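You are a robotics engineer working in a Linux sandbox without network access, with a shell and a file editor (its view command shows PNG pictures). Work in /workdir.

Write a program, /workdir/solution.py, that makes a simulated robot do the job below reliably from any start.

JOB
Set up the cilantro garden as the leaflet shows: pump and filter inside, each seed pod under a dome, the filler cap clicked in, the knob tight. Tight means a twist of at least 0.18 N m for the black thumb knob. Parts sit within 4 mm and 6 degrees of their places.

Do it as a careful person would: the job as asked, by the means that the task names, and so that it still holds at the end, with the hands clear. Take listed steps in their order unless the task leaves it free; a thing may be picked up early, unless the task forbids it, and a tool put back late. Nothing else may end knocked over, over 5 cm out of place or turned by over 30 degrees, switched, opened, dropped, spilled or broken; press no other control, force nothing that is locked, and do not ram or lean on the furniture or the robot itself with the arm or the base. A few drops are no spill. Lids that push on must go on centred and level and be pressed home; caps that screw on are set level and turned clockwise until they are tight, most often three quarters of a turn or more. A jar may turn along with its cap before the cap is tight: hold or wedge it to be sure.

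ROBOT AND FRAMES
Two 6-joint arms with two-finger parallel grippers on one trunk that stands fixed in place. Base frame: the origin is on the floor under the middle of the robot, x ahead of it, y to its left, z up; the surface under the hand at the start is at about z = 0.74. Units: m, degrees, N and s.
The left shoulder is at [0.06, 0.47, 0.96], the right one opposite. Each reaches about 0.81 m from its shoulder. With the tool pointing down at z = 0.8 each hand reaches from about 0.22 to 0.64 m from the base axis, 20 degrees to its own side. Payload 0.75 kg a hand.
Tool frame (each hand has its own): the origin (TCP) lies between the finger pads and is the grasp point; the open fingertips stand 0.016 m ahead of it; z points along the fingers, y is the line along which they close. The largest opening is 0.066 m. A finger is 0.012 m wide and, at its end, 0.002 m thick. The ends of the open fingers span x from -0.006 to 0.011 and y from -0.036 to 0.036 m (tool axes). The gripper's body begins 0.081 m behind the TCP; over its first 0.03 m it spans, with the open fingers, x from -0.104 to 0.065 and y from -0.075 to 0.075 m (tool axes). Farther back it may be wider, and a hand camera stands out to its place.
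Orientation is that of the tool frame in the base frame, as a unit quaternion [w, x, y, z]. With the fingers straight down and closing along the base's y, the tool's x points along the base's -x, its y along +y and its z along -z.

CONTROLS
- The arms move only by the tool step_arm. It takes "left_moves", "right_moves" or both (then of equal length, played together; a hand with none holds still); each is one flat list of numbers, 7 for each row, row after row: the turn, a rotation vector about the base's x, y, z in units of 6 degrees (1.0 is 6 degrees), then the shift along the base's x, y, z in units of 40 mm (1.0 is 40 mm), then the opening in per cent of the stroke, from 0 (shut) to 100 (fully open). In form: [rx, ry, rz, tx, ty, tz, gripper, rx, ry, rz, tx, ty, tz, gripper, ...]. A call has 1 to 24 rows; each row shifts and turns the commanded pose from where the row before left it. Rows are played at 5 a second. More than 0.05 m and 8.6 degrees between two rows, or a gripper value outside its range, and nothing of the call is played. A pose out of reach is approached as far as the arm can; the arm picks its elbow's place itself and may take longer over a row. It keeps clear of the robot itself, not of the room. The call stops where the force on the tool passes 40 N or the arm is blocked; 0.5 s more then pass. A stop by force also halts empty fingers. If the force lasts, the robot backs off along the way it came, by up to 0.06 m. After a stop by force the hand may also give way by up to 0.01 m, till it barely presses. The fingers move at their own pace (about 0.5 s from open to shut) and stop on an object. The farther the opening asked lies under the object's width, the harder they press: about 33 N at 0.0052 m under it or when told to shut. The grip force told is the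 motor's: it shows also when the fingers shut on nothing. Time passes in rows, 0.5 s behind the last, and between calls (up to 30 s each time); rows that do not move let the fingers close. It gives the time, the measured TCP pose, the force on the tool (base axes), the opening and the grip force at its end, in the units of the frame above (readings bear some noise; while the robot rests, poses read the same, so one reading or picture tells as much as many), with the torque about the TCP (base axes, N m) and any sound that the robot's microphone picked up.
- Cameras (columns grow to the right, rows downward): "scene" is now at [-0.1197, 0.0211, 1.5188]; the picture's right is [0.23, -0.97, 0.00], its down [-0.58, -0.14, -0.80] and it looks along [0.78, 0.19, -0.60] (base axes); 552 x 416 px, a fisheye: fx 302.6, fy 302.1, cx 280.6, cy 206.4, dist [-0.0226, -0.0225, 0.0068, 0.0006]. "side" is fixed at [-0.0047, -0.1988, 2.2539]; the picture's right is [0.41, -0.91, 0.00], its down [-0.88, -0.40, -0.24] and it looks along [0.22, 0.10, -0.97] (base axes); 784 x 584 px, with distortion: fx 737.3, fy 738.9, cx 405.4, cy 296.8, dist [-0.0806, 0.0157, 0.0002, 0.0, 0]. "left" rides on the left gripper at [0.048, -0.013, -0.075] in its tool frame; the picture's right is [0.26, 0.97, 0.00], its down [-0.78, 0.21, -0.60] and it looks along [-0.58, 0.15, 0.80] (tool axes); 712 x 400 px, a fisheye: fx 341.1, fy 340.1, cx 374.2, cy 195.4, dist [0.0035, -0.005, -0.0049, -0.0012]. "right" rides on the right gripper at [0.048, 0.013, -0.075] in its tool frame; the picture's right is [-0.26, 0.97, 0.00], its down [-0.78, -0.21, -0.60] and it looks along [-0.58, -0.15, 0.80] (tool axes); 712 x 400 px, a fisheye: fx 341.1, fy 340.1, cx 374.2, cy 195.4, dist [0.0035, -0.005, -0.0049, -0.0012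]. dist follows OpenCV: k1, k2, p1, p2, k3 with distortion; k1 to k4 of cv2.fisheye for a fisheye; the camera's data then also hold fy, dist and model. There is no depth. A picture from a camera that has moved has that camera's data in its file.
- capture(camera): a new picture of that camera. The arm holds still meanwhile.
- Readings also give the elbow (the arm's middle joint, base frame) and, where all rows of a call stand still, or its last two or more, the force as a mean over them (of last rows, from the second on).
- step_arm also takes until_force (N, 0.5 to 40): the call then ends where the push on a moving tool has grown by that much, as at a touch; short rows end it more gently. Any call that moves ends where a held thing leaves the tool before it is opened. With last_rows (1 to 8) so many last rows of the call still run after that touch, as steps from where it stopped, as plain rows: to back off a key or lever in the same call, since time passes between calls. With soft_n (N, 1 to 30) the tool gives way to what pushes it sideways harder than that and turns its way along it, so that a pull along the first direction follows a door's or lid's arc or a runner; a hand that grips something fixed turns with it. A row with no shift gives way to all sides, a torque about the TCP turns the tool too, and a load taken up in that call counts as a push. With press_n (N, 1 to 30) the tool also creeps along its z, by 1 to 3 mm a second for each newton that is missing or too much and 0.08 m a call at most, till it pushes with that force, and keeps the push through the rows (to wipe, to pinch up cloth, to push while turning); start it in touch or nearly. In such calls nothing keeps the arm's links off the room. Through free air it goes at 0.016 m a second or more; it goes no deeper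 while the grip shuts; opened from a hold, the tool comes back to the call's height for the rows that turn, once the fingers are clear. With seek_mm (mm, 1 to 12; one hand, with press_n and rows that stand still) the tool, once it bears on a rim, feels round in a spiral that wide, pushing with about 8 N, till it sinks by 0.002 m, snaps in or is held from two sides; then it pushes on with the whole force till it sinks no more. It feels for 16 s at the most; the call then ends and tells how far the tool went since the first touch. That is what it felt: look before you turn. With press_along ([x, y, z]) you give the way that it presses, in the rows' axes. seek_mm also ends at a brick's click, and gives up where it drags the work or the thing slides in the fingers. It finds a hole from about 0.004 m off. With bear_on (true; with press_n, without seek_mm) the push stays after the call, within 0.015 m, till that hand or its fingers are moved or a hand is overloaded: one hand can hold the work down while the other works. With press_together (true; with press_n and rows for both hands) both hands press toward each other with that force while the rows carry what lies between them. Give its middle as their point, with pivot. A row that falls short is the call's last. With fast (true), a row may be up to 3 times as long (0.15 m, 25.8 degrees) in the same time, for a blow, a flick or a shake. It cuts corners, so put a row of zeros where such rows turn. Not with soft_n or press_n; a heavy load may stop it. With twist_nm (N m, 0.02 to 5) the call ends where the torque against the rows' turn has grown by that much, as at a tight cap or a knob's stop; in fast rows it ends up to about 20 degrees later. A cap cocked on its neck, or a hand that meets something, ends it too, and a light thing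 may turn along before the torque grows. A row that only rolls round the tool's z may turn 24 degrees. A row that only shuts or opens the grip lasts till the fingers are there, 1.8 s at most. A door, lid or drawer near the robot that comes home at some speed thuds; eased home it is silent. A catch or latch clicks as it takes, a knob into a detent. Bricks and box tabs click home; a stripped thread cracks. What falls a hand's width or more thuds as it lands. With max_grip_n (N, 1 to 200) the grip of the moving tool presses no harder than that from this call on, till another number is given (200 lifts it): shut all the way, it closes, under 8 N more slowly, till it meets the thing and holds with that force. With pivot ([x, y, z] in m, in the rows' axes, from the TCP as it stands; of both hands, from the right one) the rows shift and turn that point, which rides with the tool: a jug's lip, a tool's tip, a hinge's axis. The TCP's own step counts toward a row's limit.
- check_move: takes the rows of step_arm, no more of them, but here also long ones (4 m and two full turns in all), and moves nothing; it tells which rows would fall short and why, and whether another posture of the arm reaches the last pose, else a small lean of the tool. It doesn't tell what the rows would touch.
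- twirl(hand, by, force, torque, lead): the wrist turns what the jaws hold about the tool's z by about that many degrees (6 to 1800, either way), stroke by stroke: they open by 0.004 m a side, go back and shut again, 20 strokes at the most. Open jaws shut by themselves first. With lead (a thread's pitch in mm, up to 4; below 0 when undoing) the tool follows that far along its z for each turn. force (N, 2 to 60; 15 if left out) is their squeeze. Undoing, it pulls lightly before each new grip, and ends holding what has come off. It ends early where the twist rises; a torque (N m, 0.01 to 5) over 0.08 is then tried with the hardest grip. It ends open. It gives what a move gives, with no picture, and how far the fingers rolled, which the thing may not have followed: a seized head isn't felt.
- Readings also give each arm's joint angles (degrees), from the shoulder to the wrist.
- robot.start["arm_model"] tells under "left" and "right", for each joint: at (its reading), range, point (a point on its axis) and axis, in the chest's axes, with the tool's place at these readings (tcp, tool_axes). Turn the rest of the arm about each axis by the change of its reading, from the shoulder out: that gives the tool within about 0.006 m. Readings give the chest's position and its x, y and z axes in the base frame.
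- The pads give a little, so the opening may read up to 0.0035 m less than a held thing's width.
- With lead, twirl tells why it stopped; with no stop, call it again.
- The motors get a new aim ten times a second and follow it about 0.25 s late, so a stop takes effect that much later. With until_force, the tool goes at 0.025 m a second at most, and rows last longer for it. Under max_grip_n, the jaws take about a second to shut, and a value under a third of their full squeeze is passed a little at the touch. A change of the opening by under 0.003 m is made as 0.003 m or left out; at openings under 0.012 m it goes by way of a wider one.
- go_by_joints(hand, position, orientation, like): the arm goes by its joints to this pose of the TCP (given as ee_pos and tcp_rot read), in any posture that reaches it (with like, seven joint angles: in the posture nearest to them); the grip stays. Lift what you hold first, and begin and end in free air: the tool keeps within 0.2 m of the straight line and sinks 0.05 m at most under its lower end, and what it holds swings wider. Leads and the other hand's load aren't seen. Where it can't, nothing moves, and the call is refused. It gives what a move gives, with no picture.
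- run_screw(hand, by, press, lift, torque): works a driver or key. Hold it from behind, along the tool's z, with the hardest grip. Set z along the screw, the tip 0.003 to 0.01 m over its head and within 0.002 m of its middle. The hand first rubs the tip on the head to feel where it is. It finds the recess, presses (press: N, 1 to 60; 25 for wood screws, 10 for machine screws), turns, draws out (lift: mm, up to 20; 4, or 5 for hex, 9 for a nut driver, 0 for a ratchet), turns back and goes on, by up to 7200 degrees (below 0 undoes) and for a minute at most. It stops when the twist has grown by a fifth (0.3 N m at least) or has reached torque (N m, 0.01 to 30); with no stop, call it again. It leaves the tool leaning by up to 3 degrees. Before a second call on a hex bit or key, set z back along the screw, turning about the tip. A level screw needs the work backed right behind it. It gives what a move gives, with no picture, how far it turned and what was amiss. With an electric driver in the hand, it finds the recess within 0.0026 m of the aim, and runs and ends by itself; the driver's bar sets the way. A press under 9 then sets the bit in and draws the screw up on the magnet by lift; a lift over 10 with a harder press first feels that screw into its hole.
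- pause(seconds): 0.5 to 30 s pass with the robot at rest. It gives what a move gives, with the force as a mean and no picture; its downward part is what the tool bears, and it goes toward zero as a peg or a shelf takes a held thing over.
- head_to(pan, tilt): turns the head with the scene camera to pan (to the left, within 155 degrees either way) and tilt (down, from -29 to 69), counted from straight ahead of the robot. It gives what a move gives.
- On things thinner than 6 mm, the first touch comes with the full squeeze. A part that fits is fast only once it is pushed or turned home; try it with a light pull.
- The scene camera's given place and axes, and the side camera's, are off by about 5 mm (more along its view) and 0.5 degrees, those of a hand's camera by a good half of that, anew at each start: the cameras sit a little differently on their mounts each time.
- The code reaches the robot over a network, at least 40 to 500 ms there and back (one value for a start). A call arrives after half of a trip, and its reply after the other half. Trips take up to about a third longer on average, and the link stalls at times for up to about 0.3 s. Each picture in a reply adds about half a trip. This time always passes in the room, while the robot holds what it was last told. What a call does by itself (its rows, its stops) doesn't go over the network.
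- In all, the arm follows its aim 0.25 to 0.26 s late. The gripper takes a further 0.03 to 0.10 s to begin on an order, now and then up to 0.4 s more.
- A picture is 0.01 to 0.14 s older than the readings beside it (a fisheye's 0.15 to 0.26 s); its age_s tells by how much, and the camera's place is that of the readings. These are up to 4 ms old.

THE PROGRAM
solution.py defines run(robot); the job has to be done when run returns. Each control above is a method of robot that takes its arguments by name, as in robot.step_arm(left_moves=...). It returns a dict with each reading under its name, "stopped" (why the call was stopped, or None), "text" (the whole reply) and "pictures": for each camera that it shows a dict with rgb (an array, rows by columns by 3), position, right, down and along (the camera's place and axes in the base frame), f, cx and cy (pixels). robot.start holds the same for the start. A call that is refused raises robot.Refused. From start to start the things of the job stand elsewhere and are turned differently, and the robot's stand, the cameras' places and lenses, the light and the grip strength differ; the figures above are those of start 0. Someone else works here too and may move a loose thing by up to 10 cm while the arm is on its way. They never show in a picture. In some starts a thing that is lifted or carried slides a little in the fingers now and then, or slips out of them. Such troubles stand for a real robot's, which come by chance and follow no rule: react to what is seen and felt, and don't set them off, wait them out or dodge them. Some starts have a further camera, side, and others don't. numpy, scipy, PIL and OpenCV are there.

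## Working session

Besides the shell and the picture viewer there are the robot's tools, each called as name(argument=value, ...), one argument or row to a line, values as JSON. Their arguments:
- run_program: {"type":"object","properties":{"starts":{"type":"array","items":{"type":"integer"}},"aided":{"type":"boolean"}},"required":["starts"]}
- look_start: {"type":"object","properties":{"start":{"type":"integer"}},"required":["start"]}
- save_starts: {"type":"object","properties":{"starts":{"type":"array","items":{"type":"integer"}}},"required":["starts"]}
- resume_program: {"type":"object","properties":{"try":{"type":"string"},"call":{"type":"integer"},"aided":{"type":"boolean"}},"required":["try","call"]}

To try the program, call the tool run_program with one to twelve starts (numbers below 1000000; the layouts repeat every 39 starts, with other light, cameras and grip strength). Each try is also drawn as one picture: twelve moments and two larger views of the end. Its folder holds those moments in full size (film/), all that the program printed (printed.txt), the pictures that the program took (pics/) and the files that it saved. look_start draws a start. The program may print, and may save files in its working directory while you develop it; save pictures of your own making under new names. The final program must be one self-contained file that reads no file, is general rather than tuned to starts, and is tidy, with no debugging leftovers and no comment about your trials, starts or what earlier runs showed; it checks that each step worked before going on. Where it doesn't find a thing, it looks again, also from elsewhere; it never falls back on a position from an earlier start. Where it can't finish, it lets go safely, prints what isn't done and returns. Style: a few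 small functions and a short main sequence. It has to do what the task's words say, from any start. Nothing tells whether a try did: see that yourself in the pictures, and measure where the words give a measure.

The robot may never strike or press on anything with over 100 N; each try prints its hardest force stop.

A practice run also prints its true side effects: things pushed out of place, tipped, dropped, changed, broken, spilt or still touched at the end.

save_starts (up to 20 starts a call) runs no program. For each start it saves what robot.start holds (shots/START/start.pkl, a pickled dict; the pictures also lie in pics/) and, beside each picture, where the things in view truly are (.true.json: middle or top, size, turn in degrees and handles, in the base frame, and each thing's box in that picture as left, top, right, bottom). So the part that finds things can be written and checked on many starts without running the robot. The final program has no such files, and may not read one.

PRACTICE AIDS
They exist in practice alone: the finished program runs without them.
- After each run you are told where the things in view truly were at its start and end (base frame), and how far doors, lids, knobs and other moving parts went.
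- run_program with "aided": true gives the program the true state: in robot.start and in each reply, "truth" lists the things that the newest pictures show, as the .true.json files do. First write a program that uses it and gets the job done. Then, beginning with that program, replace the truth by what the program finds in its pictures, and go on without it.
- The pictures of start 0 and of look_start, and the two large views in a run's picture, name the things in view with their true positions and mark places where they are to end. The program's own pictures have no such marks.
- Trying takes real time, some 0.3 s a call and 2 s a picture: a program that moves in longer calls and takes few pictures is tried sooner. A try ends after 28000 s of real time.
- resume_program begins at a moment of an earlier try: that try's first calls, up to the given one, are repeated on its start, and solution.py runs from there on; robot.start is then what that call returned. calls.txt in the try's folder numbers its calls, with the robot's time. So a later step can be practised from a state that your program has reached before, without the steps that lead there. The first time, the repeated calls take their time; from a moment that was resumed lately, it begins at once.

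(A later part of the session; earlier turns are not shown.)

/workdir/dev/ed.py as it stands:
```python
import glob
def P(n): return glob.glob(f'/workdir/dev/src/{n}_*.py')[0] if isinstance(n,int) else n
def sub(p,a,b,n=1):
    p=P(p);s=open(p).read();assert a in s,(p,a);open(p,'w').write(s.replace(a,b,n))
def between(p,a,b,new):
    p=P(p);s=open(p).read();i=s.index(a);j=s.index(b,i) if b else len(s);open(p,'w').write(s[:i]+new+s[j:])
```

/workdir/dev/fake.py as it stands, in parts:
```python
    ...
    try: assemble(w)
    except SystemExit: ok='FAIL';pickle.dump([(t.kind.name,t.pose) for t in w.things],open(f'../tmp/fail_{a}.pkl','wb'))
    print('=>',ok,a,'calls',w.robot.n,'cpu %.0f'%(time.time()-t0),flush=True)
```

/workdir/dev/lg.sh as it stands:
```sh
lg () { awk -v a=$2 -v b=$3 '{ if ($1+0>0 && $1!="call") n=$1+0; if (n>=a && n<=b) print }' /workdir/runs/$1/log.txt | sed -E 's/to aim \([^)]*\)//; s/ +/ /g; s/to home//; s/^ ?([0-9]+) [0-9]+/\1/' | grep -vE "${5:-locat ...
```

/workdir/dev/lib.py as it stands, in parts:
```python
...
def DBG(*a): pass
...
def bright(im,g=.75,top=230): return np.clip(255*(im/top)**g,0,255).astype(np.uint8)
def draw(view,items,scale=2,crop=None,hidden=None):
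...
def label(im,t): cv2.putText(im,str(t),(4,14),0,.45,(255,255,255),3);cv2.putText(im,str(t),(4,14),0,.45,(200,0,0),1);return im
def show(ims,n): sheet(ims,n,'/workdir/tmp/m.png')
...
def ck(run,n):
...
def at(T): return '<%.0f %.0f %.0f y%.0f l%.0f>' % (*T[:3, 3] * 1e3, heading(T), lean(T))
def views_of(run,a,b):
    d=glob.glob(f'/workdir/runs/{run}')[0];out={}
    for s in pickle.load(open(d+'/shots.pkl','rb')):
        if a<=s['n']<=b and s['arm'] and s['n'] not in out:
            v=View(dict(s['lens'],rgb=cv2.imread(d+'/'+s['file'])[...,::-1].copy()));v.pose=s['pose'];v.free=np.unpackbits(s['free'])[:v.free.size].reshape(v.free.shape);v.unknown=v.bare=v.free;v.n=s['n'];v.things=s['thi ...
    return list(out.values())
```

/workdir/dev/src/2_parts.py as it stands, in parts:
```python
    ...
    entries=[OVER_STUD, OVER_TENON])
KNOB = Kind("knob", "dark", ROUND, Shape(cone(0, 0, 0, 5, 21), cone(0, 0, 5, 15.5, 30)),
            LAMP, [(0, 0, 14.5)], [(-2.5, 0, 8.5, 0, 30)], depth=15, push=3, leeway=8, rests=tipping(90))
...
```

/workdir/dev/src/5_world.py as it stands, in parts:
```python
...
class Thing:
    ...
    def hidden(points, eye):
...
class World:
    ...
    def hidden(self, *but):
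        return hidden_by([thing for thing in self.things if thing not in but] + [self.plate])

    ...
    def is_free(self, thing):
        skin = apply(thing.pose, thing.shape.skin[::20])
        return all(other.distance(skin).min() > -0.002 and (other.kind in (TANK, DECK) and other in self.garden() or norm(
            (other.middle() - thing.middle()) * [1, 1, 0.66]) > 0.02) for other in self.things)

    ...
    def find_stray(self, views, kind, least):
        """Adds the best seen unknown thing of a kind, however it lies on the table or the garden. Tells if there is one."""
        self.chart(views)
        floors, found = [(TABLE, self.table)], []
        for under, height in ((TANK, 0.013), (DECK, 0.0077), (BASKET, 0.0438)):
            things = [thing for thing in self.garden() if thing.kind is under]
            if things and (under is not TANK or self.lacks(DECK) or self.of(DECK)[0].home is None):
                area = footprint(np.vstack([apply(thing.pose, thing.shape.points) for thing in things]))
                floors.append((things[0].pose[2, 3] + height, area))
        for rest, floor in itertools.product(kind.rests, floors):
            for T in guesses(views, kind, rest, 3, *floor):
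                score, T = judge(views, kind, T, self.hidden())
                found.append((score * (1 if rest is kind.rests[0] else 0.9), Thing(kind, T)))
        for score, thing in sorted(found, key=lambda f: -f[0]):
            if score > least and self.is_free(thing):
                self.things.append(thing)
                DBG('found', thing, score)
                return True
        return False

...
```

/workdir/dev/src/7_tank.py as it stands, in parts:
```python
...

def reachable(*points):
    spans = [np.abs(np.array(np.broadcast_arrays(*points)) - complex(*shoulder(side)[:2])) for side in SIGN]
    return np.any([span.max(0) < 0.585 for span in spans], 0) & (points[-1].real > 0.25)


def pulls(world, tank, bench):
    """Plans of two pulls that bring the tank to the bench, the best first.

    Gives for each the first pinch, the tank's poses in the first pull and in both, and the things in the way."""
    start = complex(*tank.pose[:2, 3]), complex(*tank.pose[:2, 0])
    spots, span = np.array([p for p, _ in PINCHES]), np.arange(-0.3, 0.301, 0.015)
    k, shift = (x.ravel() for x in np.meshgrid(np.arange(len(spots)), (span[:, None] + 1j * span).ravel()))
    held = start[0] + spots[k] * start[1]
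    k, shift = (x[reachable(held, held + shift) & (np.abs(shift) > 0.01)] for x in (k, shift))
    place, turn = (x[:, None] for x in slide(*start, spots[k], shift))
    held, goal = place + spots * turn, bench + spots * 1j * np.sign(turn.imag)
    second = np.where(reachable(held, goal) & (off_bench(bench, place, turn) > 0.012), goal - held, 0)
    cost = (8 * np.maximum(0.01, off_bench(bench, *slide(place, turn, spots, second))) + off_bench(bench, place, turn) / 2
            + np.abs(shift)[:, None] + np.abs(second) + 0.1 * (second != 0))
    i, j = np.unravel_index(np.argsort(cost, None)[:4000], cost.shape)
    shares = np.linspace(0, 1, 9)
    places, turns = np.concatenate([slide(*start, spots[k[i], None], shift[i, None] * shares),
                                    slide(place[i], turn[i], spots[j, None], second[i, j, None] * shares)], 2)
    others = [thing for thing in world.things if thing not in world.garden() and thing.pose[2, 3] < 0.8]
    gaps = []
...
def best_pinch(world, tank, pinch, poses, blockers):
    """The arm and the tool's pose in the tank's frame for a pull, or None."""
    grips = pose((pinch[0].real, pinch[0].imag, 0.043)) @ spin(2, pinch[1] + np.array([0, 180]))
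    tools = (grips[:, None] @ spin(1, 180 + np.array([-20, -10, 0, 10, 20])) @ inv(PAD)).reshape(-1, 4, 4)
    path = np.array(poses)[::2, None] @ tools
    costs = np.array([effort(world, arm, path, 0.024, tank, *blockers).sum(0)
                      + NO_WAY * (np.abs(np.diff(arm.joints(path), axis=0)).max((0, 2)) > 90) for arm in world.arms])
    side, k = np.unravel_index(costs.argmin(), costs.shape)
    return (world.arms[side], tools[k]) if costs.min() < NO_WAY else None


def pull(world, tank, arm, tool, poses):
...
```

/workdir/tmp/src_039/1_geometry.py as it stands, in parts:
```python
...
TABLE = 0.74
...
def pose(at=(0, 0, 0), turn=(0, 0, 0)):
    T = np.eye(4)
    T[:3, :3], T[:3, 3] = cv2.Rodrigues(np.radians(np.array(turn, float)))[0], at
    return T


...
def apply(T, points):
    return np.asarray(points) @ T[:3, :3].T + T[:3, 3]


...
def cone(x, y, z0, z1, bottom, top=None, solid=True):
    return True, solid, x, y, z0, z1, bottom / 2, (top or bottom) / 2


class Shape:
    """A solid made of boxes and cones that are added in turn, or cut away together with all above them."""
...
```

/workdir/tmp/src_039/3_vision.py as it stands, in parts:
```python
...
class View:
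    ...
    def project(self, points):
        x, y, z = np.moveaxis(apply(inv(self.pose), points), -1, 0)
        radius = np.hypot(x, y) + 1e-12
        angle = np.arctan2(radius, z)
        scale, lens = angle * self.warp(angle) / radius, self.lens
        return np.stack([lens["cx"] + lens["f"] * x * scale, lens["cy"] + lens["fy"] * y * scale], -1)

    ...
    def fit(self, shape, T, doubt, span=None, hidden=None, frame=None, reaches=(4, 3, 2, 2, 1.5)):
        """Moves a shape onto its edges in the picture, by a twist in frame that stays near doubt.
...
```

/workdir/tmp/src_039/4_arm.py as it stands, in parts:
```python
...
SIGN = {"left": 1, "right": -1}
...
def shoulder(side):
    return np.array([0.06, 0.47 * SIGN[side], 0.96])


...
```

```bash
cd /workdir/dev; . ~/.env; cat > e.py <<'E'
from ed import *
sub(7,'''def reachable(*points):
    spans = [np.abs(np.array(np.broadcast_arrays(*points)) - complex(*shoulder(side)[:2])) for side in SIGN]
    return np.any([span.max(0) < 0.585 for span in spans], 0) & (points[-1].real > 0.25)
''','''def reach_for(start, end):
    """How far from its shoulder the nearer arm has to reach for a pull."""
    spans = [np.maximum(*(np.abs(point - complex(*shoulder(side)[:2])) for point in (start, end))) for side in SIGN]
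    return np.minimum(*spans) + (end.real < 0.25)
''')
sub(7,'''    k, shift = (x[reachable(held, held + shift) & (np.abs(shift) > 0.01)] for x in (k, shift))
''','''    far = reach_for(held, held + shift)
    k, shift = (x[(far < max(0.585, far.min() + 0.012)) & (np.abs(shift) > 0.01)] for x in (k, shift))
''')
sub(7,'np.where(reachable(held, goal) & (','np.where((reach_for(held, goal) < 0.585) & (')
sub(7,'np.array([-20, -10, 0, 10, 20])','np.arange(-30, 31, 10)')
E
python e.py; python - <<'E'
s=open('/workdir/dev/fake.py').read()
s=s.replace("    except SystemExit: ok='FAIL'","    except (SystemExit,Exception) as e: print(repr(e)[:80],end=' ');ok='FAIL'")
open('/workdir/dev/fake.py','w').write(s)
E
export OMP_NUM_THREADS=1; (python fake.py $(for i in $(seq 1 2 39); do echo r$i; done) > ../tmp/f1.txt 2>&1 &) ; (python fake.py $(for i in $(seq 2 2 40); do echo r$i; done) > ../tmp/f2.txt 2>&1 &); sleep 1; cat t17.py; cat src/1*
```

```text
from lib import *
def evidence(view,kind,T,hidden):
    U,share,_=view.fit(kind.shape,T,[0.004,0.004,0.002,1,1,5],[0.007,0.007,0,0,0,0],hidden,pose(apply(T,kind.shape.middle)))
    n=len(view.edges(kind.shape,U,hidden)[0])
    return n,share,view.match(kind,U,view.unknown),U
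cases=[('039_start24',692,702,KNOB,(508,262),'side'),('039_start24',708,717,KNOB,(506,262),'side'),('039_start24',705,705,KNOB,(506,262),'side'),('039_start123',710,719,KNOB,(446,220),'down'),('039_start123',722,722,KNOB,(446,220),'down'),('039_start123',815,815,KNOB,(444,219),'down'),('039_start123',691,691,KNOB,(443,545),'up'),('039_start24',643,643,KNOB,(274,261),'up'),('039_start119',708,708,KNOB,(414,336),'up')]
ims=[]
for run,a,b,k,p,true in cases:
    V=views_of(run,a,b);print(run,a,true,[v.n for v in V]);t0=time.time()
    for rest in k.rests:
        best=None
        for yaw in (range(0,360,20) if 20<lean(rest)<160 else [0]):
            T=pose((p[0]/1e3,p[1]/1e3,TABLE),(0,0,yaw))@pose(-apply(rest,k.shape.middle)*[1,1,0])@rest
            r=[evidence(v,k,T,None) for v in V];sc=sum(n*(s-.4) for n,s,m,U in r)
            if best is None or sc>best[0]: best=sc,yaw,r
        print('   lean %3.0f ev %5.1f yaw %3d'%(lean(rest),*best[:2]),' '.join('(%d %.2f %.2f)'%x[:3] for x in best[2]))
    if len(V)>1: ims+=[draw(v,[(k.shape,x[3])],3,(230,200)) for v,x in zip(V,best[2])]
show(ims,5)
"""Sets up the cilantro garden. Lengths are in m (shapes in mm), angles in degrees, poses are 4 x 4."""
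import itertools

import cv2
import numpy as np
from numpy.linalg import inv, norm

TABLE = 0.74


# ---------------------------------------------------------------- geometry

def pose(at=(0, 0, 0), turn=(0, 0, 0)):
    T = np.eye(4)
    T[:3, :3], T[:3, 3] = cv2.Rodrigues(np.radians(np.array(turn, float)))[0], at
    return T


def spin(axis, angles):
    """Turns about one axis, for one angle or an array of them."""
    a, (i, j) = np.radians(angles), ((1, 2), (2, 0), (0, 1))[axis]
    T = np.tile(np.eye(4), np.shape(a) + (1, 1))
    T[..., i, i] = T[..., j, j] = np.cos(a)
    T[..., j, i], T[..., i, j] = np.sin(a), -np.sin(a)
    return T


def twist(x):
    return pose(x[:3], x[3:])


def untwist(T):
    axis = np.array([T[2, 1] - T[1, 2], T[0, 2] - T[2, 0], T[1, 0] - T[0, 1]])
    return np.r_[T[:3, 3], unit(axis) * np.degrees(np.arctan2(norm(axis), np.trace(T[:3, :3]) - 1))]


def apply(T, points):
    return np.asarray(points) @ T[:3, :3].T + T[:3, 3]


def unit(v):
    return v / (norm(v, axis=-1, keepdims=True) + 1e-15)


def raised(T, height):
    return pose((0, 0, height)) @ T


def backed(T, way):
    return T @ pose((0, 0, -way))


def heading(T):
    return np.degrees(np.arctan2(T[..., 1, 0], T[..., 0, 0]))


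def lean(T):
    return np.degrees(np.arccos(np.clip(T[..., 2, 2], -1, 1)))


def grid(*axes):
    return np.stack(np.meshgrid(*axes, indexing="ij"), -1).reshape(-1, len(axes))


def box(x, y, z0, z1, length, width, solid=True):
    return False, solid, x, y, z0, z1, length / 2, width / 2


def cone(x, y, z0, z1, bottom, top=None, solid=True):
    return True, solid, x, y, z0, z1, bottom / 2, (top or bottom) / 2


class Shape:
    """A solid made of boxes and cones that are added in turn, or cut away together with all above them."""

    def __init__(self, *pieces, step=2.0, smooth=False):
        self.pieces, self.step, self.smooth = pieces, step, smooth
        self.hulls = [self.creases(*piece)[0] / 1000 for piece in pieces if piece[1]]
        points, ways = np.hstack([self.creases(*piece) for piece in pieces])
        across = np.where(np.abs(ways[:, 2:]) > 0.5, [1.0, 0, 0], [0, 0, 1.0])[:, None]
        turns = (np.arange(8)[:, None] + 0.5) * np.pi / 4
        around = across * np.cos(turns) + np.cross(ways[:, None], across) * np.sin(turns)
        inside = self.distance((points[:, None] + 0.3 * around) / 1000) < 0
        keep = (inside.sum(1) > 0) & (inside.sum(1) < (5 if smooth else 4))
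        self.points, self.ways = points[keep] / 1000, ways[keep]
        self.outward = -unit((around * inside[..., None]).sum(1))[keep]
        self.low, self.high = self.points.min(0), self.points.max(0)
        cells = grid(*(np.linspace(a, b, int((b - a) / max(0.0018, step / 2500)) + 2) for a, b in zip(self.low, self.high)))
        self.skin = cells[np.abs(self.distance(cells) + 0.0006) < 0.0011]
        self.middle = self.skin.mean(0)
        self.radius = norm(self.points - self.middle, axis=1).max()

    def creases(self, is_round, _, x, y, z0, z1, a, b):
        """Points on the edges of one piece, and the ways those edges run."""
        edges = []
        for z, r in ((z0, a), (z1, b)) if is_round else ():
            t = np.linspace(0, 2 * np.pi, int(2 * np.pi * r / self.step) + 8, endpoint=False)
            edges.append([np.c_[x + r * np.cos(t), y + r * np.sin(t), z + 0 * t], np.c_[-np.sin(t), np.cos(t), 0 * t]])
        half = np.array([a, b, (z1 - z0) / 2])
        for axis in () if is_round else range(3):
            count = max(1, int(2 * half[axis] / self.step))
            spots = np.roll(grid((2 * np.arange(count) + 1) / count - 1, (-1, 1), (-1, 1)), axis, 1)
            edges.append([[x, y, (z0 + z1) / 2] + half * spots, 0 * spots + np.eye(3)[axis]])
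        return np.hstack(edges)

    def distance(self, points):
        X, Y, Z = np.moveaxis(np.asarray(points, np.float32) * 1000, -1, 0)
        out = np.full(X.shape, 1e4, np.float32)
        for is_round, solid, x, y, z0, z1, a, b in self.pieces:
            if is_round:
                d = np.sqrt((X - x) ** 2 + (Y - y) ** 2) - (a + (b - a) * np.clip((Z - z0) / (z1 - z0), 0, 1))
            else:
                d = np.maximum(np.abs(X - x) - a, np.abs(Y - y) - b)
            d = np.maximum(d, (np.maximum(z0 - Z, Z - z1) if solid else z0 - Z) - 0.001)
            out = np.minimum(out, d) if solid else np.maximum(out, -d)
        return out / 1000

    def blocks(self, points, ways):
        steps = np.geomspace(0.0008, min(0.16, 2 * self.radius), 56)[:, None]
        return (self.distance(points[:, None] + ways[:, None] * steps) < -1e-4).any(1)

    def outline(self, eye):
        """The edges and the cones' flanks that an eye sees: points, and the ways they run."""
        edges = [[self.points, self.ways, self.outward]]
        for is_round, solid, x, y, z0, z1, a, b in self.pieces:
            e = eye * 1000 - [x, y, z0]
            cos = (a + (b - a) / (z1 - z0) * e[2]) / np.hypot(e[0], e[1])
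            for sign in (-1, 1) if is_round and solid and abs(cos) < 1 else ():
                t = np.arctan2(e[1], e[0]) + sign * np.arccos(cos)
                out, count = np.array([np.cos(t), np.sin(t), 0]), max(1, int((z1 - z0) / self.step))
                flank = (b - a) * out + [0, 0, z1 - z0]
                spots = ([x, y, z0] + a * out + flank * (np.arange(count)[:, None] + 0.5) / count) / 1000
                edges.append([spots, 0 * spots + unit(flank), 0 * spots + out])
        points, ways, outward = np.hstack(edges)
        hidden = self.blocks(points + outward * 1e-4, unit(eye - points))
        if self.smooth:
            hidden |= self.blocks(points + outward * 1e-4, unit(points - eye)) & (points[:, 2] > 0)
        return points[~hidden], ways[~hidden]
```

```bash
cd /workdir/runs; for d in 03[0-9]_start*; do r=$(grep -hE 'Trouble|Stopped|Not done|set up' $d/log.txt 2>/dev/null| sed 's/Trouble: the //' | cut -c1-48 | uniq -c | awk '{$1=$1};1' | tr '\n' ';' | cut -c1-330); echo "$d $r"; done
```

```text
030_start9 
031_start39 1 basket is not where it was;1 dome did not go in;1 lamp did not go in;1 The garden is set up.;
031_start40 7 Trouble: there is no way to move the pod;1 Stopped: there is no way to move the pod;1 Not done: pod, dome, dome, dome, dome, gauge, ca;
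031_start41 1 The garden is set up.;
031_start42 1 pod slipped out of the fingers;1 dome did not go in;7 Trouble: there is no way to move the post;1 Stopped: there is no way to move the post;1 Not done: post, lamp, knob, tightening the knob;
031_start43 1 filter is not where it was;2 dome did not go in;1 The garden is set up.;
031_start44 1 The garden is set up.;
031_start45 1 The garden is set up.;
031_start46 1 fingers missed the pod;1 Trouble: there is no way to move the pod;1 pod is not where it was;3 Trouble: there is no way to move the pod;1 pod is not where it was;1 lamp is not seen in its place;6 lamp is not where it was;1 Stopped: the lamp is not where it was;1 Not done: knob, tightening the knob;
031_start49 1 basket is not where it was;1 The garden is set up.;
031_start50 7 Trouble: there is no way to move the filter;1 Stopped: there is no way to move the filter;1 Not done: filter, deck, basket, basket, basket,;
031_start86 1 deck is not where it was;1 dome slipped out of the fingers;1 lamp did not go in;1 left arm was stopped on its way: stopped in row;1 The garden is set up.;
031_start87 1 dome did not go in;1 lamp is not where it was;1 Not done: tightening the knob;
032_start87 
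033_start87 2 top of the post is not where it was;5 Trouble: there is no way to move the post;1 raise Trouble(f"there is no way to move the;1 <run_path>.Trouble: there is no way to move the;
034_start87 
035_start87 
036_start12 1 pod slipped out of the fingers;7 Trouble: there is no way to move the pod;1 Stopped: there is no way to move the pod;1 Not done: pod, dome, dome, dome, dome, gauge, ca;
036_start13 7 Trouble: there is no way to move the basket;1 Stopped: there is no way to move the basket;1 Not done: basket, pod, pod, pod, pod, dome, dome;
036_start14 1 tank is not where it was;7 Trouble: there is no way to move the basket;1 Stopped: there is no way to move the basket;1 Not done: basket, pod, pod, pod, pod, dome, dome;
036_start15 1 filter does not sit right;1 filter is not where it was;5 Trouble: there is no way to move the filter;1 Stopped: there is no way to move the filter;1 Not done: filter, deck, basket, basket, basket,;
036_start16 1 pump is not where it was;7 Trouble: there is no way to move the lamp;1 Stopped: there is no way to move the lamp;1 Not done: lamp, knob, tightening the knob;
036_start17 1 filter did not go in;1 fingers missed the filter;3 Trouble: there is no way to move the filter;7 Trouble: there is no way to move the dome;1 Stopped: there is no way to move the dome;1 Not done: dome, gauge, cap, post, lamp, knob, ti;
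036_start18 1 lamp is not where it was;1 The garden is set up.;
036_start19 7 Trouble: there is no way to move the pump;1 Stopped: there is no way to move the pump;1 Not done: pump, filter, deck, basket, basket, ba;
036_start79 2 tank is not where it was;7 Trouble: there is no way to move the pod;1 Stopped: there is no way to move the pod;1 Not done: pod, dome, dome, dome, dome, gauge, ca;
036_start81 1 The garden is set up.;
036_start82 1 tank is not where it was;1 dome did not go in;1 The garden is set up.;
036_start89 1 pod is not seen in its place;1 dome did not go in;1 dome is not where it was;1 The garden is set up.;
037_start118 1 dome does not sit right;1 The garden is set up.;
037_start15 1 The garden is set up.;
037_start17 1 pump slipped out of the fingers;1 dome did not go in;1 dome slipped out of the fingers;1 The garden is set up.;
037_start20 1 The garden is set up.;
037_start21 1 The garden is set up.;
037_start22 7 Trouble: there is no way to move the lamp;1 Stopped: there is no way to move the lamp;1 Not done: lamp, knob, tightening the knob;
037_start51 1 The garden is set up.;
037_start52 1 pod is not where it was;1 The garden is set up.;
037_start53 1 deck slipped out of the fingers;1 pod lies askew in the fingers;1 knob lies askew in the fingers;1 The garden is set up.;
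037_start55 3 pod lies askew in the fingers;4 fingers missed the lamp;1 The garden is set up.;
037_start58 2 pod lies askew in the fingers;1 The garden is set up.;
037_start89 1 knob lies askew in the fingers;1 The garden is set up.;
038_start22 1 lamp had to be drawn nearer;
039_start117 1 The garden is set up.;
039_start119 1 basket is not where it was;1 knob is not where it was;6 Trouble: a knob is missing;1 raise Trouble(f"a {kind.name} is missing");1 <run_path>.Trouble: a knob is missing;1 Stopped: a knob is missing;1 Not done: knob, tightening the knob;
039_start123 1 fingers missed the basket;1 deck is not where it was;1 knob slipped out of the fingers;5 knob did not go in;1 knob is not where it was;2 Trouble: a knob is missing;1 knob is not where it was;1 knob is out of reach;2 Trouble: a knob is missing;1 raise Trouble(f"a {kind.name} is missing");1 <run_path>.Trouble: a knob is missing;
039_start125 1 pod is not where it was;1 The garden is set up.;
039_start126 1 The garden is set up.;
039_start127 1 deck is not where it was;1 The garden is set up.;
039_start23 7 Trouble: there is no way to pull the tank near;1 raise Trouble("there is no way to pull the t;1 <run_path>.Trouble: there is no way to pull the;1 Stopped: there is no way to pull the tank near;1 Not done: pump, filter, deck, basket, basket, ba;
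039_start24 7 knob is not where it was;1 raise Trouble(f"the {thing.kind.name} is not;1 <run_path>.knob is not where it was;1 Stopped: the knob is not where it was;1 Not done: knob, tightening the knob;
039_start25 1 The garden is set up.;
039_start26 7 filter had to be drawn nearer;1 raise Trouble(f"the {thing.kind.name} had to;1 <run_path>.filter had to be drawn nearer;1 Stopped: the filter had to be drawn nearer;1 Not done: filter, deck, basket, basket, basket,;
039_start61 1 post did not go in;1 lamp had to be drawn nearer;1 The garden is set up.;
039_start94 1 deck did not go in;1 dome is not where it was;1 lamp had to be drawn nearer;1 The garden is set up.;
```

```bash
cd /workdir/dev; . lg.sh; lg 039_start123 684 730 170 | head -60
```

```text
687 locate lamp share 0.82 [5.5 -0.7 0.1 | -0.7 2.2 0.8]
687 locate post share 0.65 [-0.3 1.1 -0.2 | 0.6 2.1 -0.0]
687 seat lamp (-0.3 -0.3 0.5 | 0.2 1.2 0.8) 0.6
687 step ===== knob cpu 193
687 plan knob <443 545 740 y-0 l0> cost 2.1 ('left', '<444 545 760 y180 l180>', 0.03)
691 locate knob share 0.89 [0.4 0.2 0.3 | 0.0 -0.0 0.0]
695 grip knob left gap 28.6 grip 27.7 [0.9 -1.2 0.3 | -0.2 0.1 0.5]
 call 697 step_arm ['heard: thud', 'stopped in row 10 (left hand): the held thing left the tool; the commanded pose is now the measured one'] {'heard': 'thud'}
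Trouble: the knob slipped out of the fingers
709 found knob <448 221 740 y-0 l0> 0.47
719 found knob <445 220 740 y0 l0> 0.67
719 map 22 things
719 step ===== knob cpu 211
719 plan knob <445 220 740 y-0 l0> cost 2.1 ('left', '<446 220 760 y180 l180>', 0.03)
722 locate knob share 0.92 [0.2 0.4 -0.8 | -0.0 -0.0 0.0]
726 grip knob left gap 28.2 grip 27.3 [-0.8 -1.1 -1.4 | -0.3 0.3 -0.1]
730 hold knob share 0.74 [0.1 -0.1 -0.8 | 0.6 0.1 0.0]
730 peek [0. 0.04 0. ] -1.10
```

```bash
cd /workdir/dev; . ~/.env; OMP_NUM_THREADS=1 python t17.py; python sh.py 039_start123:722 039_start123:691 039_start24:705 039_start123:730 039_start123:717 039_start24:712 s=2 k=2 raw=1 2>&1 | tail -3; cat sh.py
```

```text
039_start24 692 side [695, 698, 702]
   lean   0 ev  17.6 yaw   0 (92 0.47 0.66) (92 0.29 0.38) (92 0.63 0.76)
   lean  90 ev  18.9 yaw 100 (124 0.49 0.80) (124 0.40 0.82) (115 0.46 0.70)
   lean 180 ev -14.9 yaw   0 (136 0.36 0.68) (136 0.31 0.62) (136 0.41 0.79)
039_start24 708 side [710, 713, 717]
   lean   0 ev  24.5 yaw   0 (92 0.54 0.66) (92 0.27 0.60) (92 0.66 0.74)
   lean  90 ev  20.2 yaw 100 (124 0.53 0.79) (124 0.38 0.82) (114 0.45 0.66)
   lean 180 ev -10.6 yaw   0 (137 0.43 0.68) (137 0.26 0.63) (136 0.44 0.76)
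039_start24 705 side [705]
   lean   0 ev -14.1 yaw   0 (90 0.24 0.67)
   lean  90 ev   6.8 yaw 280 (116 0.46 0.76)
   lean 180 ev -14.0 yaw   0 (134 0.30 0.51)
039_start123 710 down [712, 715, 719]
   lean   0 ev 113.5 yaw   0 (93 0.85 0.81) (92 0.81 0.83) (92 0.77 0.84)
   lean  90 ev -21.9 yaw 280 (116 0.41 0.71) (117 0.29 0.66) (124 0.32 0.75)
   lean 180 ev  88.5 yaw   0 (137 0.69 0.83) (136 0.60 0.86) (136 0.56 0.87)
039_start123 722 down [722]
   lean   0 ev  45.6 yaw   0 (90 0.91 0.85)
   lean  90 ev  -6.9 yaw 280 (114 0.34 0.68)
   lean 180 ev  40.7 yaw   0 (134 0.70 0.87)
039_start123 815 down [815]
   lean   0 ev  48.0 yaw   0 (90 0.93 0.85)
   lean  90 ev  -6.9 yaw 280 (113 0.34 0.55)
   lean 180 ev  38.5 yaw   0 (134 0.69 0.87)
039_start123 691 up [691]
   lean   0 ev  45.4 yaw   0 (90 0.90 0.84)
   lean  90 ev  -9.5 yaw 280 (114 0.32 0.67)
   lean 180 ev   1.4 yaw   0 (134 0.41 0.85)
039_start24 643 up [643]
   lean   0 ev  34.3 yaw   0 (90 0.78 0.81)
   lean  90 ev -14.2 yaw 160 (124 0.29 0.52)
   lean 180 ev  12.1 yaw   0 (134 0.49 0.81)
039_start119 708 up [708]
   lean   0 ev  39.9 yaw   0 (90 0.84 0.85)
   lean  90 ev -15.6 yaw 320 (114 0.26 0.63)
   lean 180 ev  23.1 yaw   0 (134 0.57 0.87)
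    S=[s for s in cache[run] if s['file']=='v%04d.jpg'%int(n)];v=view_of(S[-1]);sc=float(o.get('s',1.5))
                                                                         ~^^^^
IndexError: list index out of range
"""sh.py run n1 n2 ... [s=scale] [c=WxH] [k=cols] : overlays"""
from lib import *
def shots(run):
    d=glob.glob(f'/workdir/runs/{run}*')[0];S=pickle.load(open(d+'/shots.pkl','rb'))
    for s in S: s['dir']=d
    return S
def view_of(s):
    v=View(dict(s['lens'],rgb=cv2.imread(s['dir']+'/'+s['file'])[...,::-1].copy()));v.pose=s['pose'];v.free=np.unpackbits(s['free'])[:v.free.size].reshape(v.free.shape);return v
if __name__=='__main__':
    o=dict(a.split('=') for a in sys.argv[1:] if '=' in a);a=[x for x in sys.argv[1:] if '=' not in x];ims=[];cache={}
    run=a[0]
    for n in a[1:]:
        if ':' in n: run,n=n.split(':')
        if run not in cache: cache[run]=shots(run)
        S=[s for s in cache[run] if s['file']=='v%04d.jpg'%int(n)];v=view_of(S[-1]);sc=float(o.get('s',1.5))
        if len(S)>1: v.free=np.max([view_of(s).free for s in S],0)
        items=[(BY[k].shape,T) for s in S for k,T in s['items']]
        if 'all' in o: items+=[(BY[k].shape,T) for k,T in S[-1]['things']]
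        im=draw(v,[] if 'raw' in o else items,sc)
        if 'c' in o:
            c=tuple(map(int,o['c'].split('x')));ctr=v.project(apply(items[0][1],items[0][0].middle))*sc if items else np.array([356,200])*sc
            im=cv2.getRectSubPix(im,c,tuple(float(round(x)) for x in ctr))
        ims.append(label(im,run+' '+n+' '+' '.join(s['tag'] for s in S[1:])))
    show(ims,int(o.get('k',2)))
```

```bash
cd /workdir/dev; . ~/.env; cat > t19.py <<'E'
from lib import *
cases=[('039_start24',692,717,(508,262)),('039_start123',710,722,(446,220)),('039_start123',691,691,(443,545)),('039_start24',643,643,(274,261)),('039_start119',708,708,(414,336))]
ims=[]
for run,a,b,p in cases:
    for v in views_of(run,a,b):
        c=v.project(np.array([p[0]/1e3,p[1]/1e3,TABLE+.008]));im=cv2.getRectSubPix(v.rgb,(90,90),tuple(map(float,c)))
        ims.append(label(cv2.resize(bright(im,.6,200),None,fx=3,fy=3,interpolation=cv2.INTER_CUBIC),run[4:]+' %d'%v.n))
show(ims,5)
E
OMP_NUM_THREADS=1 python t19.py; cat ../tmp/f1.txt ../tmp/f2.txt | cut -c1-400
```

```text
r1 deR3 ASIDE knob l ASIDE pod r PULL PULL PULL puL1 filter! ASIDE filter l fiL3 deL3 baR4 baR2 baR2 baR3 poR4 poR3 poR3 poR3 doR2 doR1 doR1 doL3 gaL6 caL3 poL9 laL3 knL2 => OK r1 calls 421 cpu 36
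r2 deR3 PULL pump! ASIDE pump l puL1 fiR9 deL3 baR2 baR5 baR3 basket! ASIDE basket r baR3 poR3 poL3 poR3 pod! ASIDE pod r poR4 doR1 doR3 doR1 doR2 gaL2 caL2 poL10 laL3 knL3 => OK r2 calls 413 cpu 31
```

View /workdir/tmp/m.png

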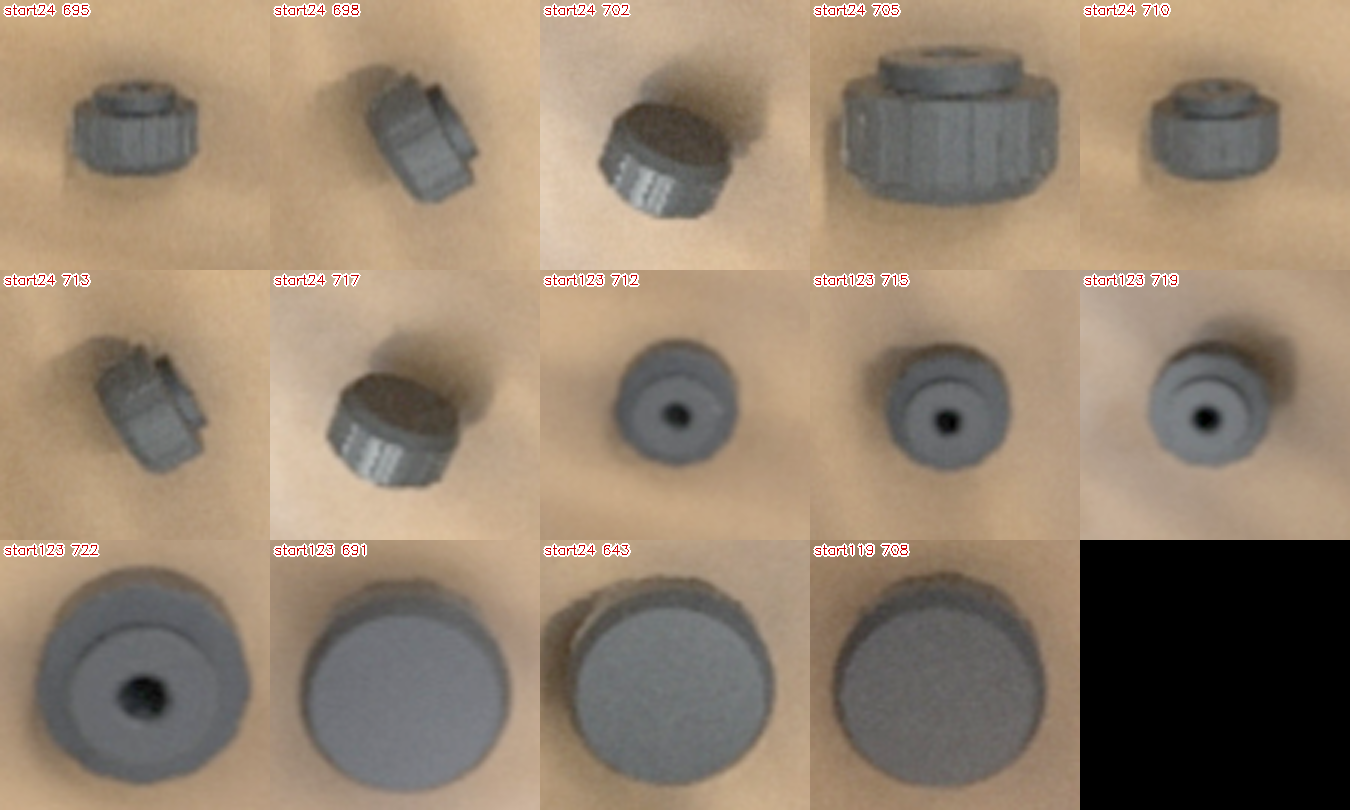

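```bash
cd /workdir/dev; . ~/.env; cat > t20.py <<'E'
from lib import *
cases=[('039_start24',692,717,(508,262),1,(100,280)),('039_start123',710,722,(446,220),2,(0,)),('039_start123',691,691,(443,545),0,(0,)),('039_start24',643,643,(274,261),0,(0,)),('039_start119',708,708,(414,336),0,(0,))]
def mk(p):
    bd,bh,z1,h,td,d=p
    return Shape(cone(0,0,0,bh,bd),cone(0,0,bh,z1,d),cone(0,0,z1,h,d,td))
p=np.array([20,4.5,14,15.5,27.5,30.]);S=mk(p);D=[]
for run,a,b,xy,r,yaws in cases:
    for v in views_of(run,a,b):
        rest=KNOB.rests[r];f=[]
        for yaw in ([y+d for y in yaws for d in (-15,0,15)] if r==1 else [0]):
            T=pose((xy[0]/1e3,xy[1]/1e3,TABLE),(0,0,yaw))@pose(-apply(rest,S.middle)*[1,1,0])@rest
            f.append(v.fit(S,T,[.004,.004,.001,2,2,8],[.007,.007,0,0,0,0],None,pose(apply(T,S.middle))))
        U,s,_=max(f,key=lambda x:x[1]);D.append((v,U,r));print(run,v.n,r,'%.2f'%s,at(U))
def sc(p,show=0):
    S=mk(p);out=[v.fit(S,U,[.002,.002,.001,2,2,4],None,None,pose(apply(U,S.middle)),reaches=(2,2,1.5)) for v,U,r in D]
    if show: print(np.round([o[1] for o in out],2));return out
    return np.mean([o[1] for o in out])
best=sc(p)
for st in (1,.5,.5):
    for i in range(6):
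        for s in (st,-st):
            q=p.copy();q[i]+=s
            if q[2]<q[3]-.4 and (x:=sc(q))>best: best,p=x,q
    print(p,best)
out=sc(p,1)
show([draw(v,[(mk(p),o[0])],3,(270,270)) for (v,U,r),o in zip(D,out)],5)
E
OMP_NUM_THREADS=1 python t20.py
```

```text
039_start24 695 1 0.71 <495 260 755 y102 l92>
039_start24 698 1 0.45 <495 259 755 y109 l91>
039_start24 702 1 0.56 <494 259 755 y103 l88>
039_start24 705 1 0.51 <496 259 755 y106 l93>
039_start24 710 1 0.78 <495 260 755 y102 l92>
039_start24 713 1 0.55 <495 259 755 y108 l91>
039_start24 717 1 0.61 <494 259 755 y103 l88>
039_start123 712 2 0.83 <446 221 756 y0 l180>
039_start123 715 2 0.73 <446 222 755 y0 l179>
039_start123 719 2 0.63 <444 221 756 y-0 l179>
039_start123 722 2 0.80 <446 221 756 y-0 l179>
039_start123 691 0 0.66 <444 545 741 y0 l1>
039_start24 643 0 0.61 <275 261 740 y0 l1>
039_start119 708 0 0.64 <415 336 741 y0 l0>
[20.   3.5 15.  15.5 27.5 30. ] 0.6855199145672993
[19.5  4.  15.  15.5 27.  29.5] 0.7074577615691112
[19.5  4.  15.  15.5 26.5 29.5] 0.7079466836860778
[0.67 0.54 0.61 0.62 0.69 0.59 0.6  0.81 0.73 0.68 0.81 0.91 0.79 0.85]
```

View /workdir/tmp/m.png

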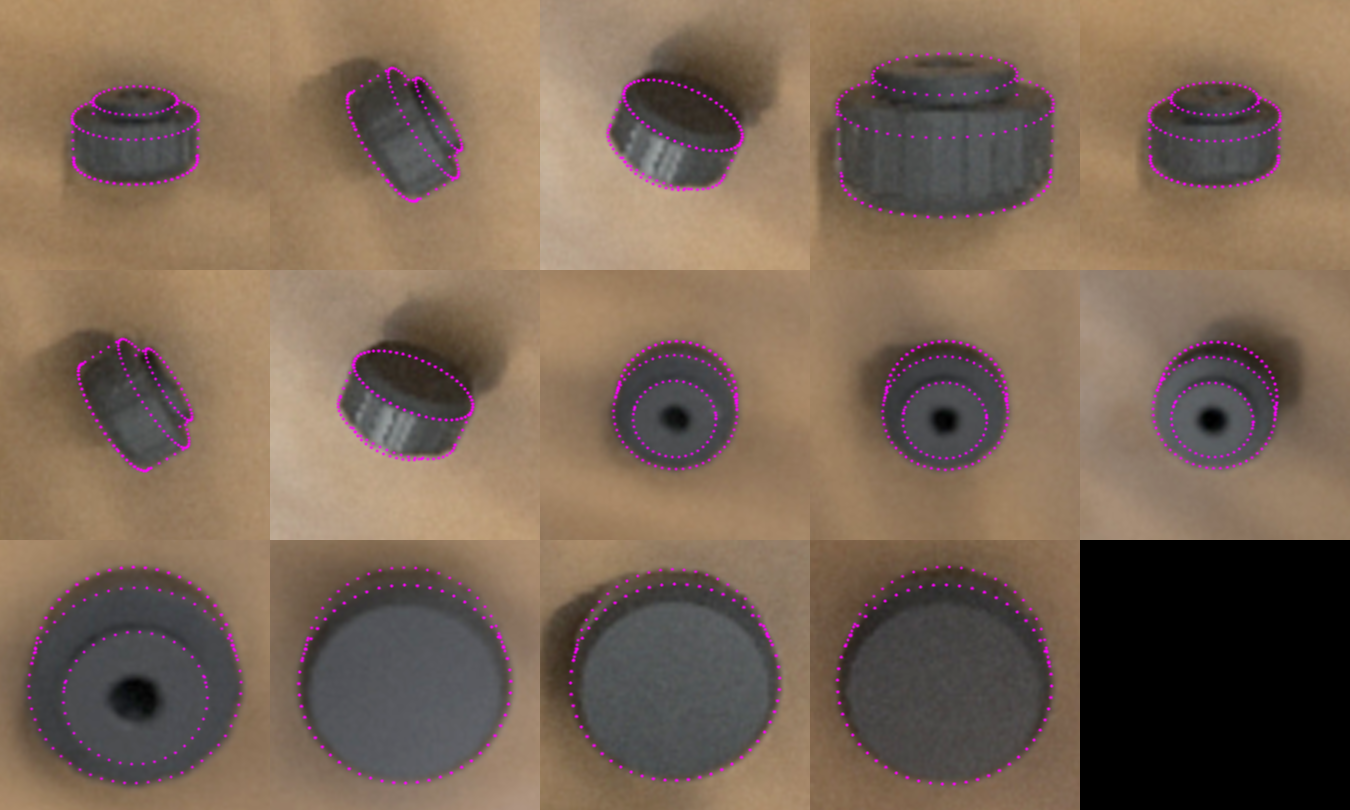

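```bash
cd /workdir/dev; . ~/.env; cat > e.py <<'E'
from ed import *
sub(2,'Shape(cone(0, 0, 0, 5, 21), cone(0, 0, 5, 15.5, 30))','Shape(cone(0, 0, 0, 0.5, 6.5), cone(0, 0, 0.5, 4.3, 20), cone(0, 0, 4.3, 15.5, 29.8))')
sub(5,'''                found.append((score * (1 if rest is kind.rests[0] else 0.9), Thing(kind, T)))
        for score, thing in sorted(found, key=lambda f: -f[0]):
            if score > least and self.is_free(thing):
''','''                if score > least:
                    edges = sum(len(view.edges(kind.shape, T, self.hidden())[0]) for view in views)
                    found.append((score * edges ** 0.5 * (1 if rest is kind.rests[0] else 0.9), Thing(kind, T)))
        DBG("strays", ["%.1f %s" % (s, at(t.pose)) for s, t in sorted(found, key=lambda f: -f[0])[:5]])
        for score, thing in sorted(found, key=lambda f: -f[0]):
            if self.is_free(thing):
''')
E
python e.py; cat harness.py; cat > t21.py <<'E'
from lib import *
import lib
lib.DBG=lambda k,*a: print(k,*a) if k=='strays' else None
for run,c,a,b,k in [('039_start24',None,692,702,KNOB),('039_start24',None,708,717,KNOB),('039_start123',None,710,719,KNOB),('039_start123',None,691,691,KNOB),('039_start24',None,643,643,KNOB),('039_start119',None,708,708,KNOB)]:
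    n=max(int(f[-8:-4]) for f in glob.glob(f'../runs/{run}/ck*.bin') if int(f[-8:-4])<a);w=ck(run,n);w.things=[t for t in w.things if t.kind is not k]
    V=views_of(run,a,b);t0=time.time();print(run,a,end=' ');w.find_stray(V,k,.17);print(time.time()-t0)
E
OMP_NUM_THREADS=1 python t21.py;  cat ../tmp/f1.txt ../tmp/f2.txt | grep -o '=>.*'
```

```text
# ---- development harness
import base64, contextlib, io, pickle, traceback, time, zlib
np.set_printoptions(precision=4, suppress=True, linewidth=170)
CHECKPOINT = None
STOP_AT = None
ALLK = {k.name: k for ks in KINDS + [(PLATE,)] for k in ks}
KEYS = set()
class Done(BaseException): pass
class Spy:
    def __init__(s, robot): s.r, s.start, s.n, s.Refused, s.clock, s.truth = robot, robot.start, 0, robot.Refused, 0, None
    def __getattr__(s, name):
        def call(**k):
            t0 = time.time()
            try: out = getattr(s.r, name)(**k)
            except s.Refused as e:
                print('  REFUSED', name, e); raise
            finally: s.n += 1
            s.clock = out.get('clock', s.clock); s.last = out
            if out.get('truth'): s.truth = out['truth']
            brief = {a: (len(b) // 7 if a.endswith('_moves') else b) for a, b in k.items()}
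            CALLS.write('%d %.1f real %.1f %s %s\n    %s\n' % (s.n, s.clock, time.time() - t0, name, brief, ' | '.join(l for l in out['text'].split('\n') if not l.startswith(('chest', 'head', 'left_elbow', 'right_elbow')))[:1500]))
            if out.get('stopped') or 'heard' in out['text'] or 'out of reach' in out['text']: print('   call', s.n, name, [l[:150] for l in out['text'].split('\n') if l.startswith(('heard', 'stopped')) or 'out of reach' in l], {k: out[k] for k in out if 'heard' in k})
            return out
        return call
def named():
    d = {'robot': SPY}
    for n, k in ALLK.items():
        d['k' + n], d['s' + n] = k, k.shape
        for i, h in enumerate(k.homes): d['h%d' % i + n] = h
    for n, c in globals().items():
        if isinstance(c, type) and c.__module__ == __name__: d['c' + n] = c
    return d
def dumps(world):
    ids = {id(v): n for n, v in named().items()}; f = io.BytesIO(); p = pickle.Pickler(f); p.persistent_id = lambda o: ids.get(id(o))
    keep = [a.reply for a in world.arms]
    for a in world.arms: a.reply = {k: v for k, v in a.reply.items() if k != 'pictures'}
    p.dump(world)
    for a, r in zip(world.arms, keep): a.reply = r
    return zlib.compress(f.getvalue())
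def loads(b):
    u = pickle.Unpickler(io.BytesIO(zlib.decompress(b))); u.persistent_load = named().get; return u.load()
def mm(T): return '(%.1f %.1f %.1f | %.1f %.1f %.1f)' % (*(untwist(T) * ([1e3] * 3 + [1] * 3)),)
def diff(A, B): return '[%.1f %.1f %.1f | %.1f %.1f %.1f]' % (*(A - B)[:3, 3] * 1e3, *untwist(A @ inv(B))[3:])
def at(T): return '<%.0f %.0f %.0f y%.0f l%.0f>' % (*T[:3, 3] * 1e3, heading(T), lean(T))
SHOTS = []
def keep(view, tag, items):
    lens = {k: v for k, v in view.lens.items() if k != 'rgb'}
    if not hasattr(view, 'file'):
        view.file = 'v%04d.jpg' % SPY.n; cv2.imwrite(view.file, view.rgb[..., ::-1], [1, 97, cv2.IMWRITE_JPEG_SAMPLING_FACTOR, cv2.IMWRITE_JPEG_SAMPLING_FACTOR_444])
    rig = view.shot.rig
    SHOTS.append(dict(n=SPY.n, file=view.file, lens=lens, pose=view.pose.copy(), tag=tag, items=[(t.kind.name, T.copy()) for t, T in items],
        free=np.packbits(view.free), things=[(t.kind.name, t.pose.copy()) for t in WORLD.things], truth=SPY.truth,
        arm=dict(side=rig.side, q=rig.q, gap=rig.gap, mount=rig.mount, errors=rig.errors, held=rig.held, load=rig.load and rig.load.kind.name) if hasattr(rig, 'side') else None))
def DBG(what, *a):
    global WORLD
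    t0 = time.process_time()
    def say(*x): print('%4d %5.0f %-7s' % (SPY.n, SPY.clock, what), *x)
    if what == 'world': WORLD = a[0]
    elif what == 'step':
        say('=====', a[1], 'cpu %.0f' % time.process_time()); open('ck%04d.bin' % SPY.n, 'wb').write(dumps(a[0]))
        if a[1] == 'surveyed':
            print('    ', ' '.join(t.kind.name + at(t.pose) for t in a[0].things))
            for arm in a[0].arms: print('    ', (arm.errors * ([1] * 6 + [1e3] * 3 + [1] * 3 + [1e3] * 3)).round(1))
        if a[1] == STOP_AT: raise Done()
    elif what == 'found':
        if SPY.n > 50 or a[1] < 0.25: say(a[0].kind.name, at(a[0].pose), '%.2f' % a[1])
    elif what == 'route':
        if a[1] or a[2] < 0.008 or a[0] > 0.2 or a[3]: say('rise %.2f bow %.2f clear %.3f beyond %.0f' % a)
    elif what == 'map': say(len(a[0].things), 'things')
    elif what == 'view': keep(a[0], 'view', [])
    elif what == 'locate': say(a[1].kind.name, 'share %.2f' % a[3], diff(a[2], a[1].pose)); keep(a[0], 'loc %s %.2f' % (a[1].kind.name, a[3]), [(a[1], a[2])])
    elif what == 'hold': say(a[1].kind.name, 'share %.2f' % a[3], diff(a[2], a[4])); keep(a[0], 'hold %s %.2f' % (a[1].kind.name, a[3]), [(a[1], a[2])])
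    elif what == 'grip': say(a[1].kind.name, a[0].side, 'gap %.1f' % (a[0].gap * 1e3), 'grip', a[0].reply[a[0].side + '_grip_force'], diff(a[0].hand(), a[2]))
    elif what in ('over', 'in'): say(a[0].load.kind.name, 'to home', mm(inv(a[1]) @ a[0].hand() @ a[0].held), 'to aim', mm(inv(a[2] @ a[0].held) @ a[0].hand() @ a[0].held), 'gap %.1f' % (a[0].gap * 1e3), 'F', a[0].force, a[0].reply['stopped'] or '')
    elif what == 'plan': say(a[0].kind.name, at(a[0].pose), 'cost %.1f' % a[1][0], a[1][1] and (a[1][1].side, at(a[0].pose @ a[1][2]), a[1][3]))
    elif what == 'pull': say(diff(a[0].hand(), a[1]), 'gap %.1f' % (a[0].gap * 1e3), 'F', a[0].force, a[0].reply['stopped'] or '')
    elif what == 'pulls': say(a[0], at(a[1][0]), at(a[1][8]), at(a[1][-1]), [t.kind.name for t in a[2]], a[3][0].side)
    else: say(*(at(x) if isinstance(x, np.ndarray) and x.shape == (4, 4) else x for x in a))
def run(robot):
    global SPY, CALLS, WORLD
    f = open('log.txt', 'w', buffering=1); CALLS = open('spy.txt', 'w', buffering=1); t0 = time.time(); SPY = Spy(robot)
    with contextlib.redirect_stdout(f):
        try:
            if CHECKPOINT:
                SPY.n, WORLD = CHECKPOINT[0], loads(base64.b64decode(CHECKPOINT[1])); WORLD.tight = False; assemble(WORLD); withdraw(WORLD)
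            else: main(SPY)
            DBG('view', WORLD.picture())
        except Done: pass
        except Exception: print(traceback.format_exc())
        print('END call %d clock %.0f real time %.0f cpu %.0f' % (SPY.n, SPY.clock, time.time() - t0, time.process_time()))
        print('TRUTH', [(t['name'][-6:], t['centre'], t.get('yaw')) for t in SPY.truth or []])
    f.close(); CALLS.close(); pickle.dump(SHOTS, open('shots.pkl', 'wb'))
039_start24 692 strays ['2.8 <508 259 740 y-0 l0>', '1.1 <356 140 740 y0 l0>']
4.251435995101929
039_start24 708 strays ['5.0 <505 262 740 y-0 l0>']
4.019520998001099
039_start123 710 strays ['12.0 <446 222 756 y-164 l180>', '11.9 <446 222 756 y16 l180>', '11.3 <445 221 740 y0 l0>']
3.634658098220825
039_start123 691 strays ['6.9 <444 545 740 y0 l0>', '4.6 <444 545 756 y16 l180>', '4.6 <444 545 756 y-164 l180>', '1.6 <450 546 740 y0 l0>']
2.311518430709839
039_start24 643 strays ['5.8 <275 261 740 y-0 l0>', '3.9 <275 261 756 y-164 l180>', '3.9 <275 261 756 y16 l180>']
2.0389037132263184
039_start119 708 strays ['6.8 <414 336 740 y-0 l0>', '6.7 <414 335 740 y-0 l0>', '4.7 <415 336 756 y16 l180>', '4.7 <415 336 756 y-164 l180>', '3.1 <416 337 740 y-0 l0>']
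2.900820732116699
=> OK r1 calls 421 cpu 36
=> OK r3 calls 396 cpu 44
=> OK r5 calls 387 cpu 53
=> OK r7 calls 437 cpu 27
=> OK r9 calls 401 cpu 31
=> OK r2 calls 413 cpu 31
=> OK r4 calls 406 cpu 42
=> OK r6 calls 392 cpu 29
=> OK r8 calls 393 cpu 31
=> OK r10 calls 395 cpu 26
```

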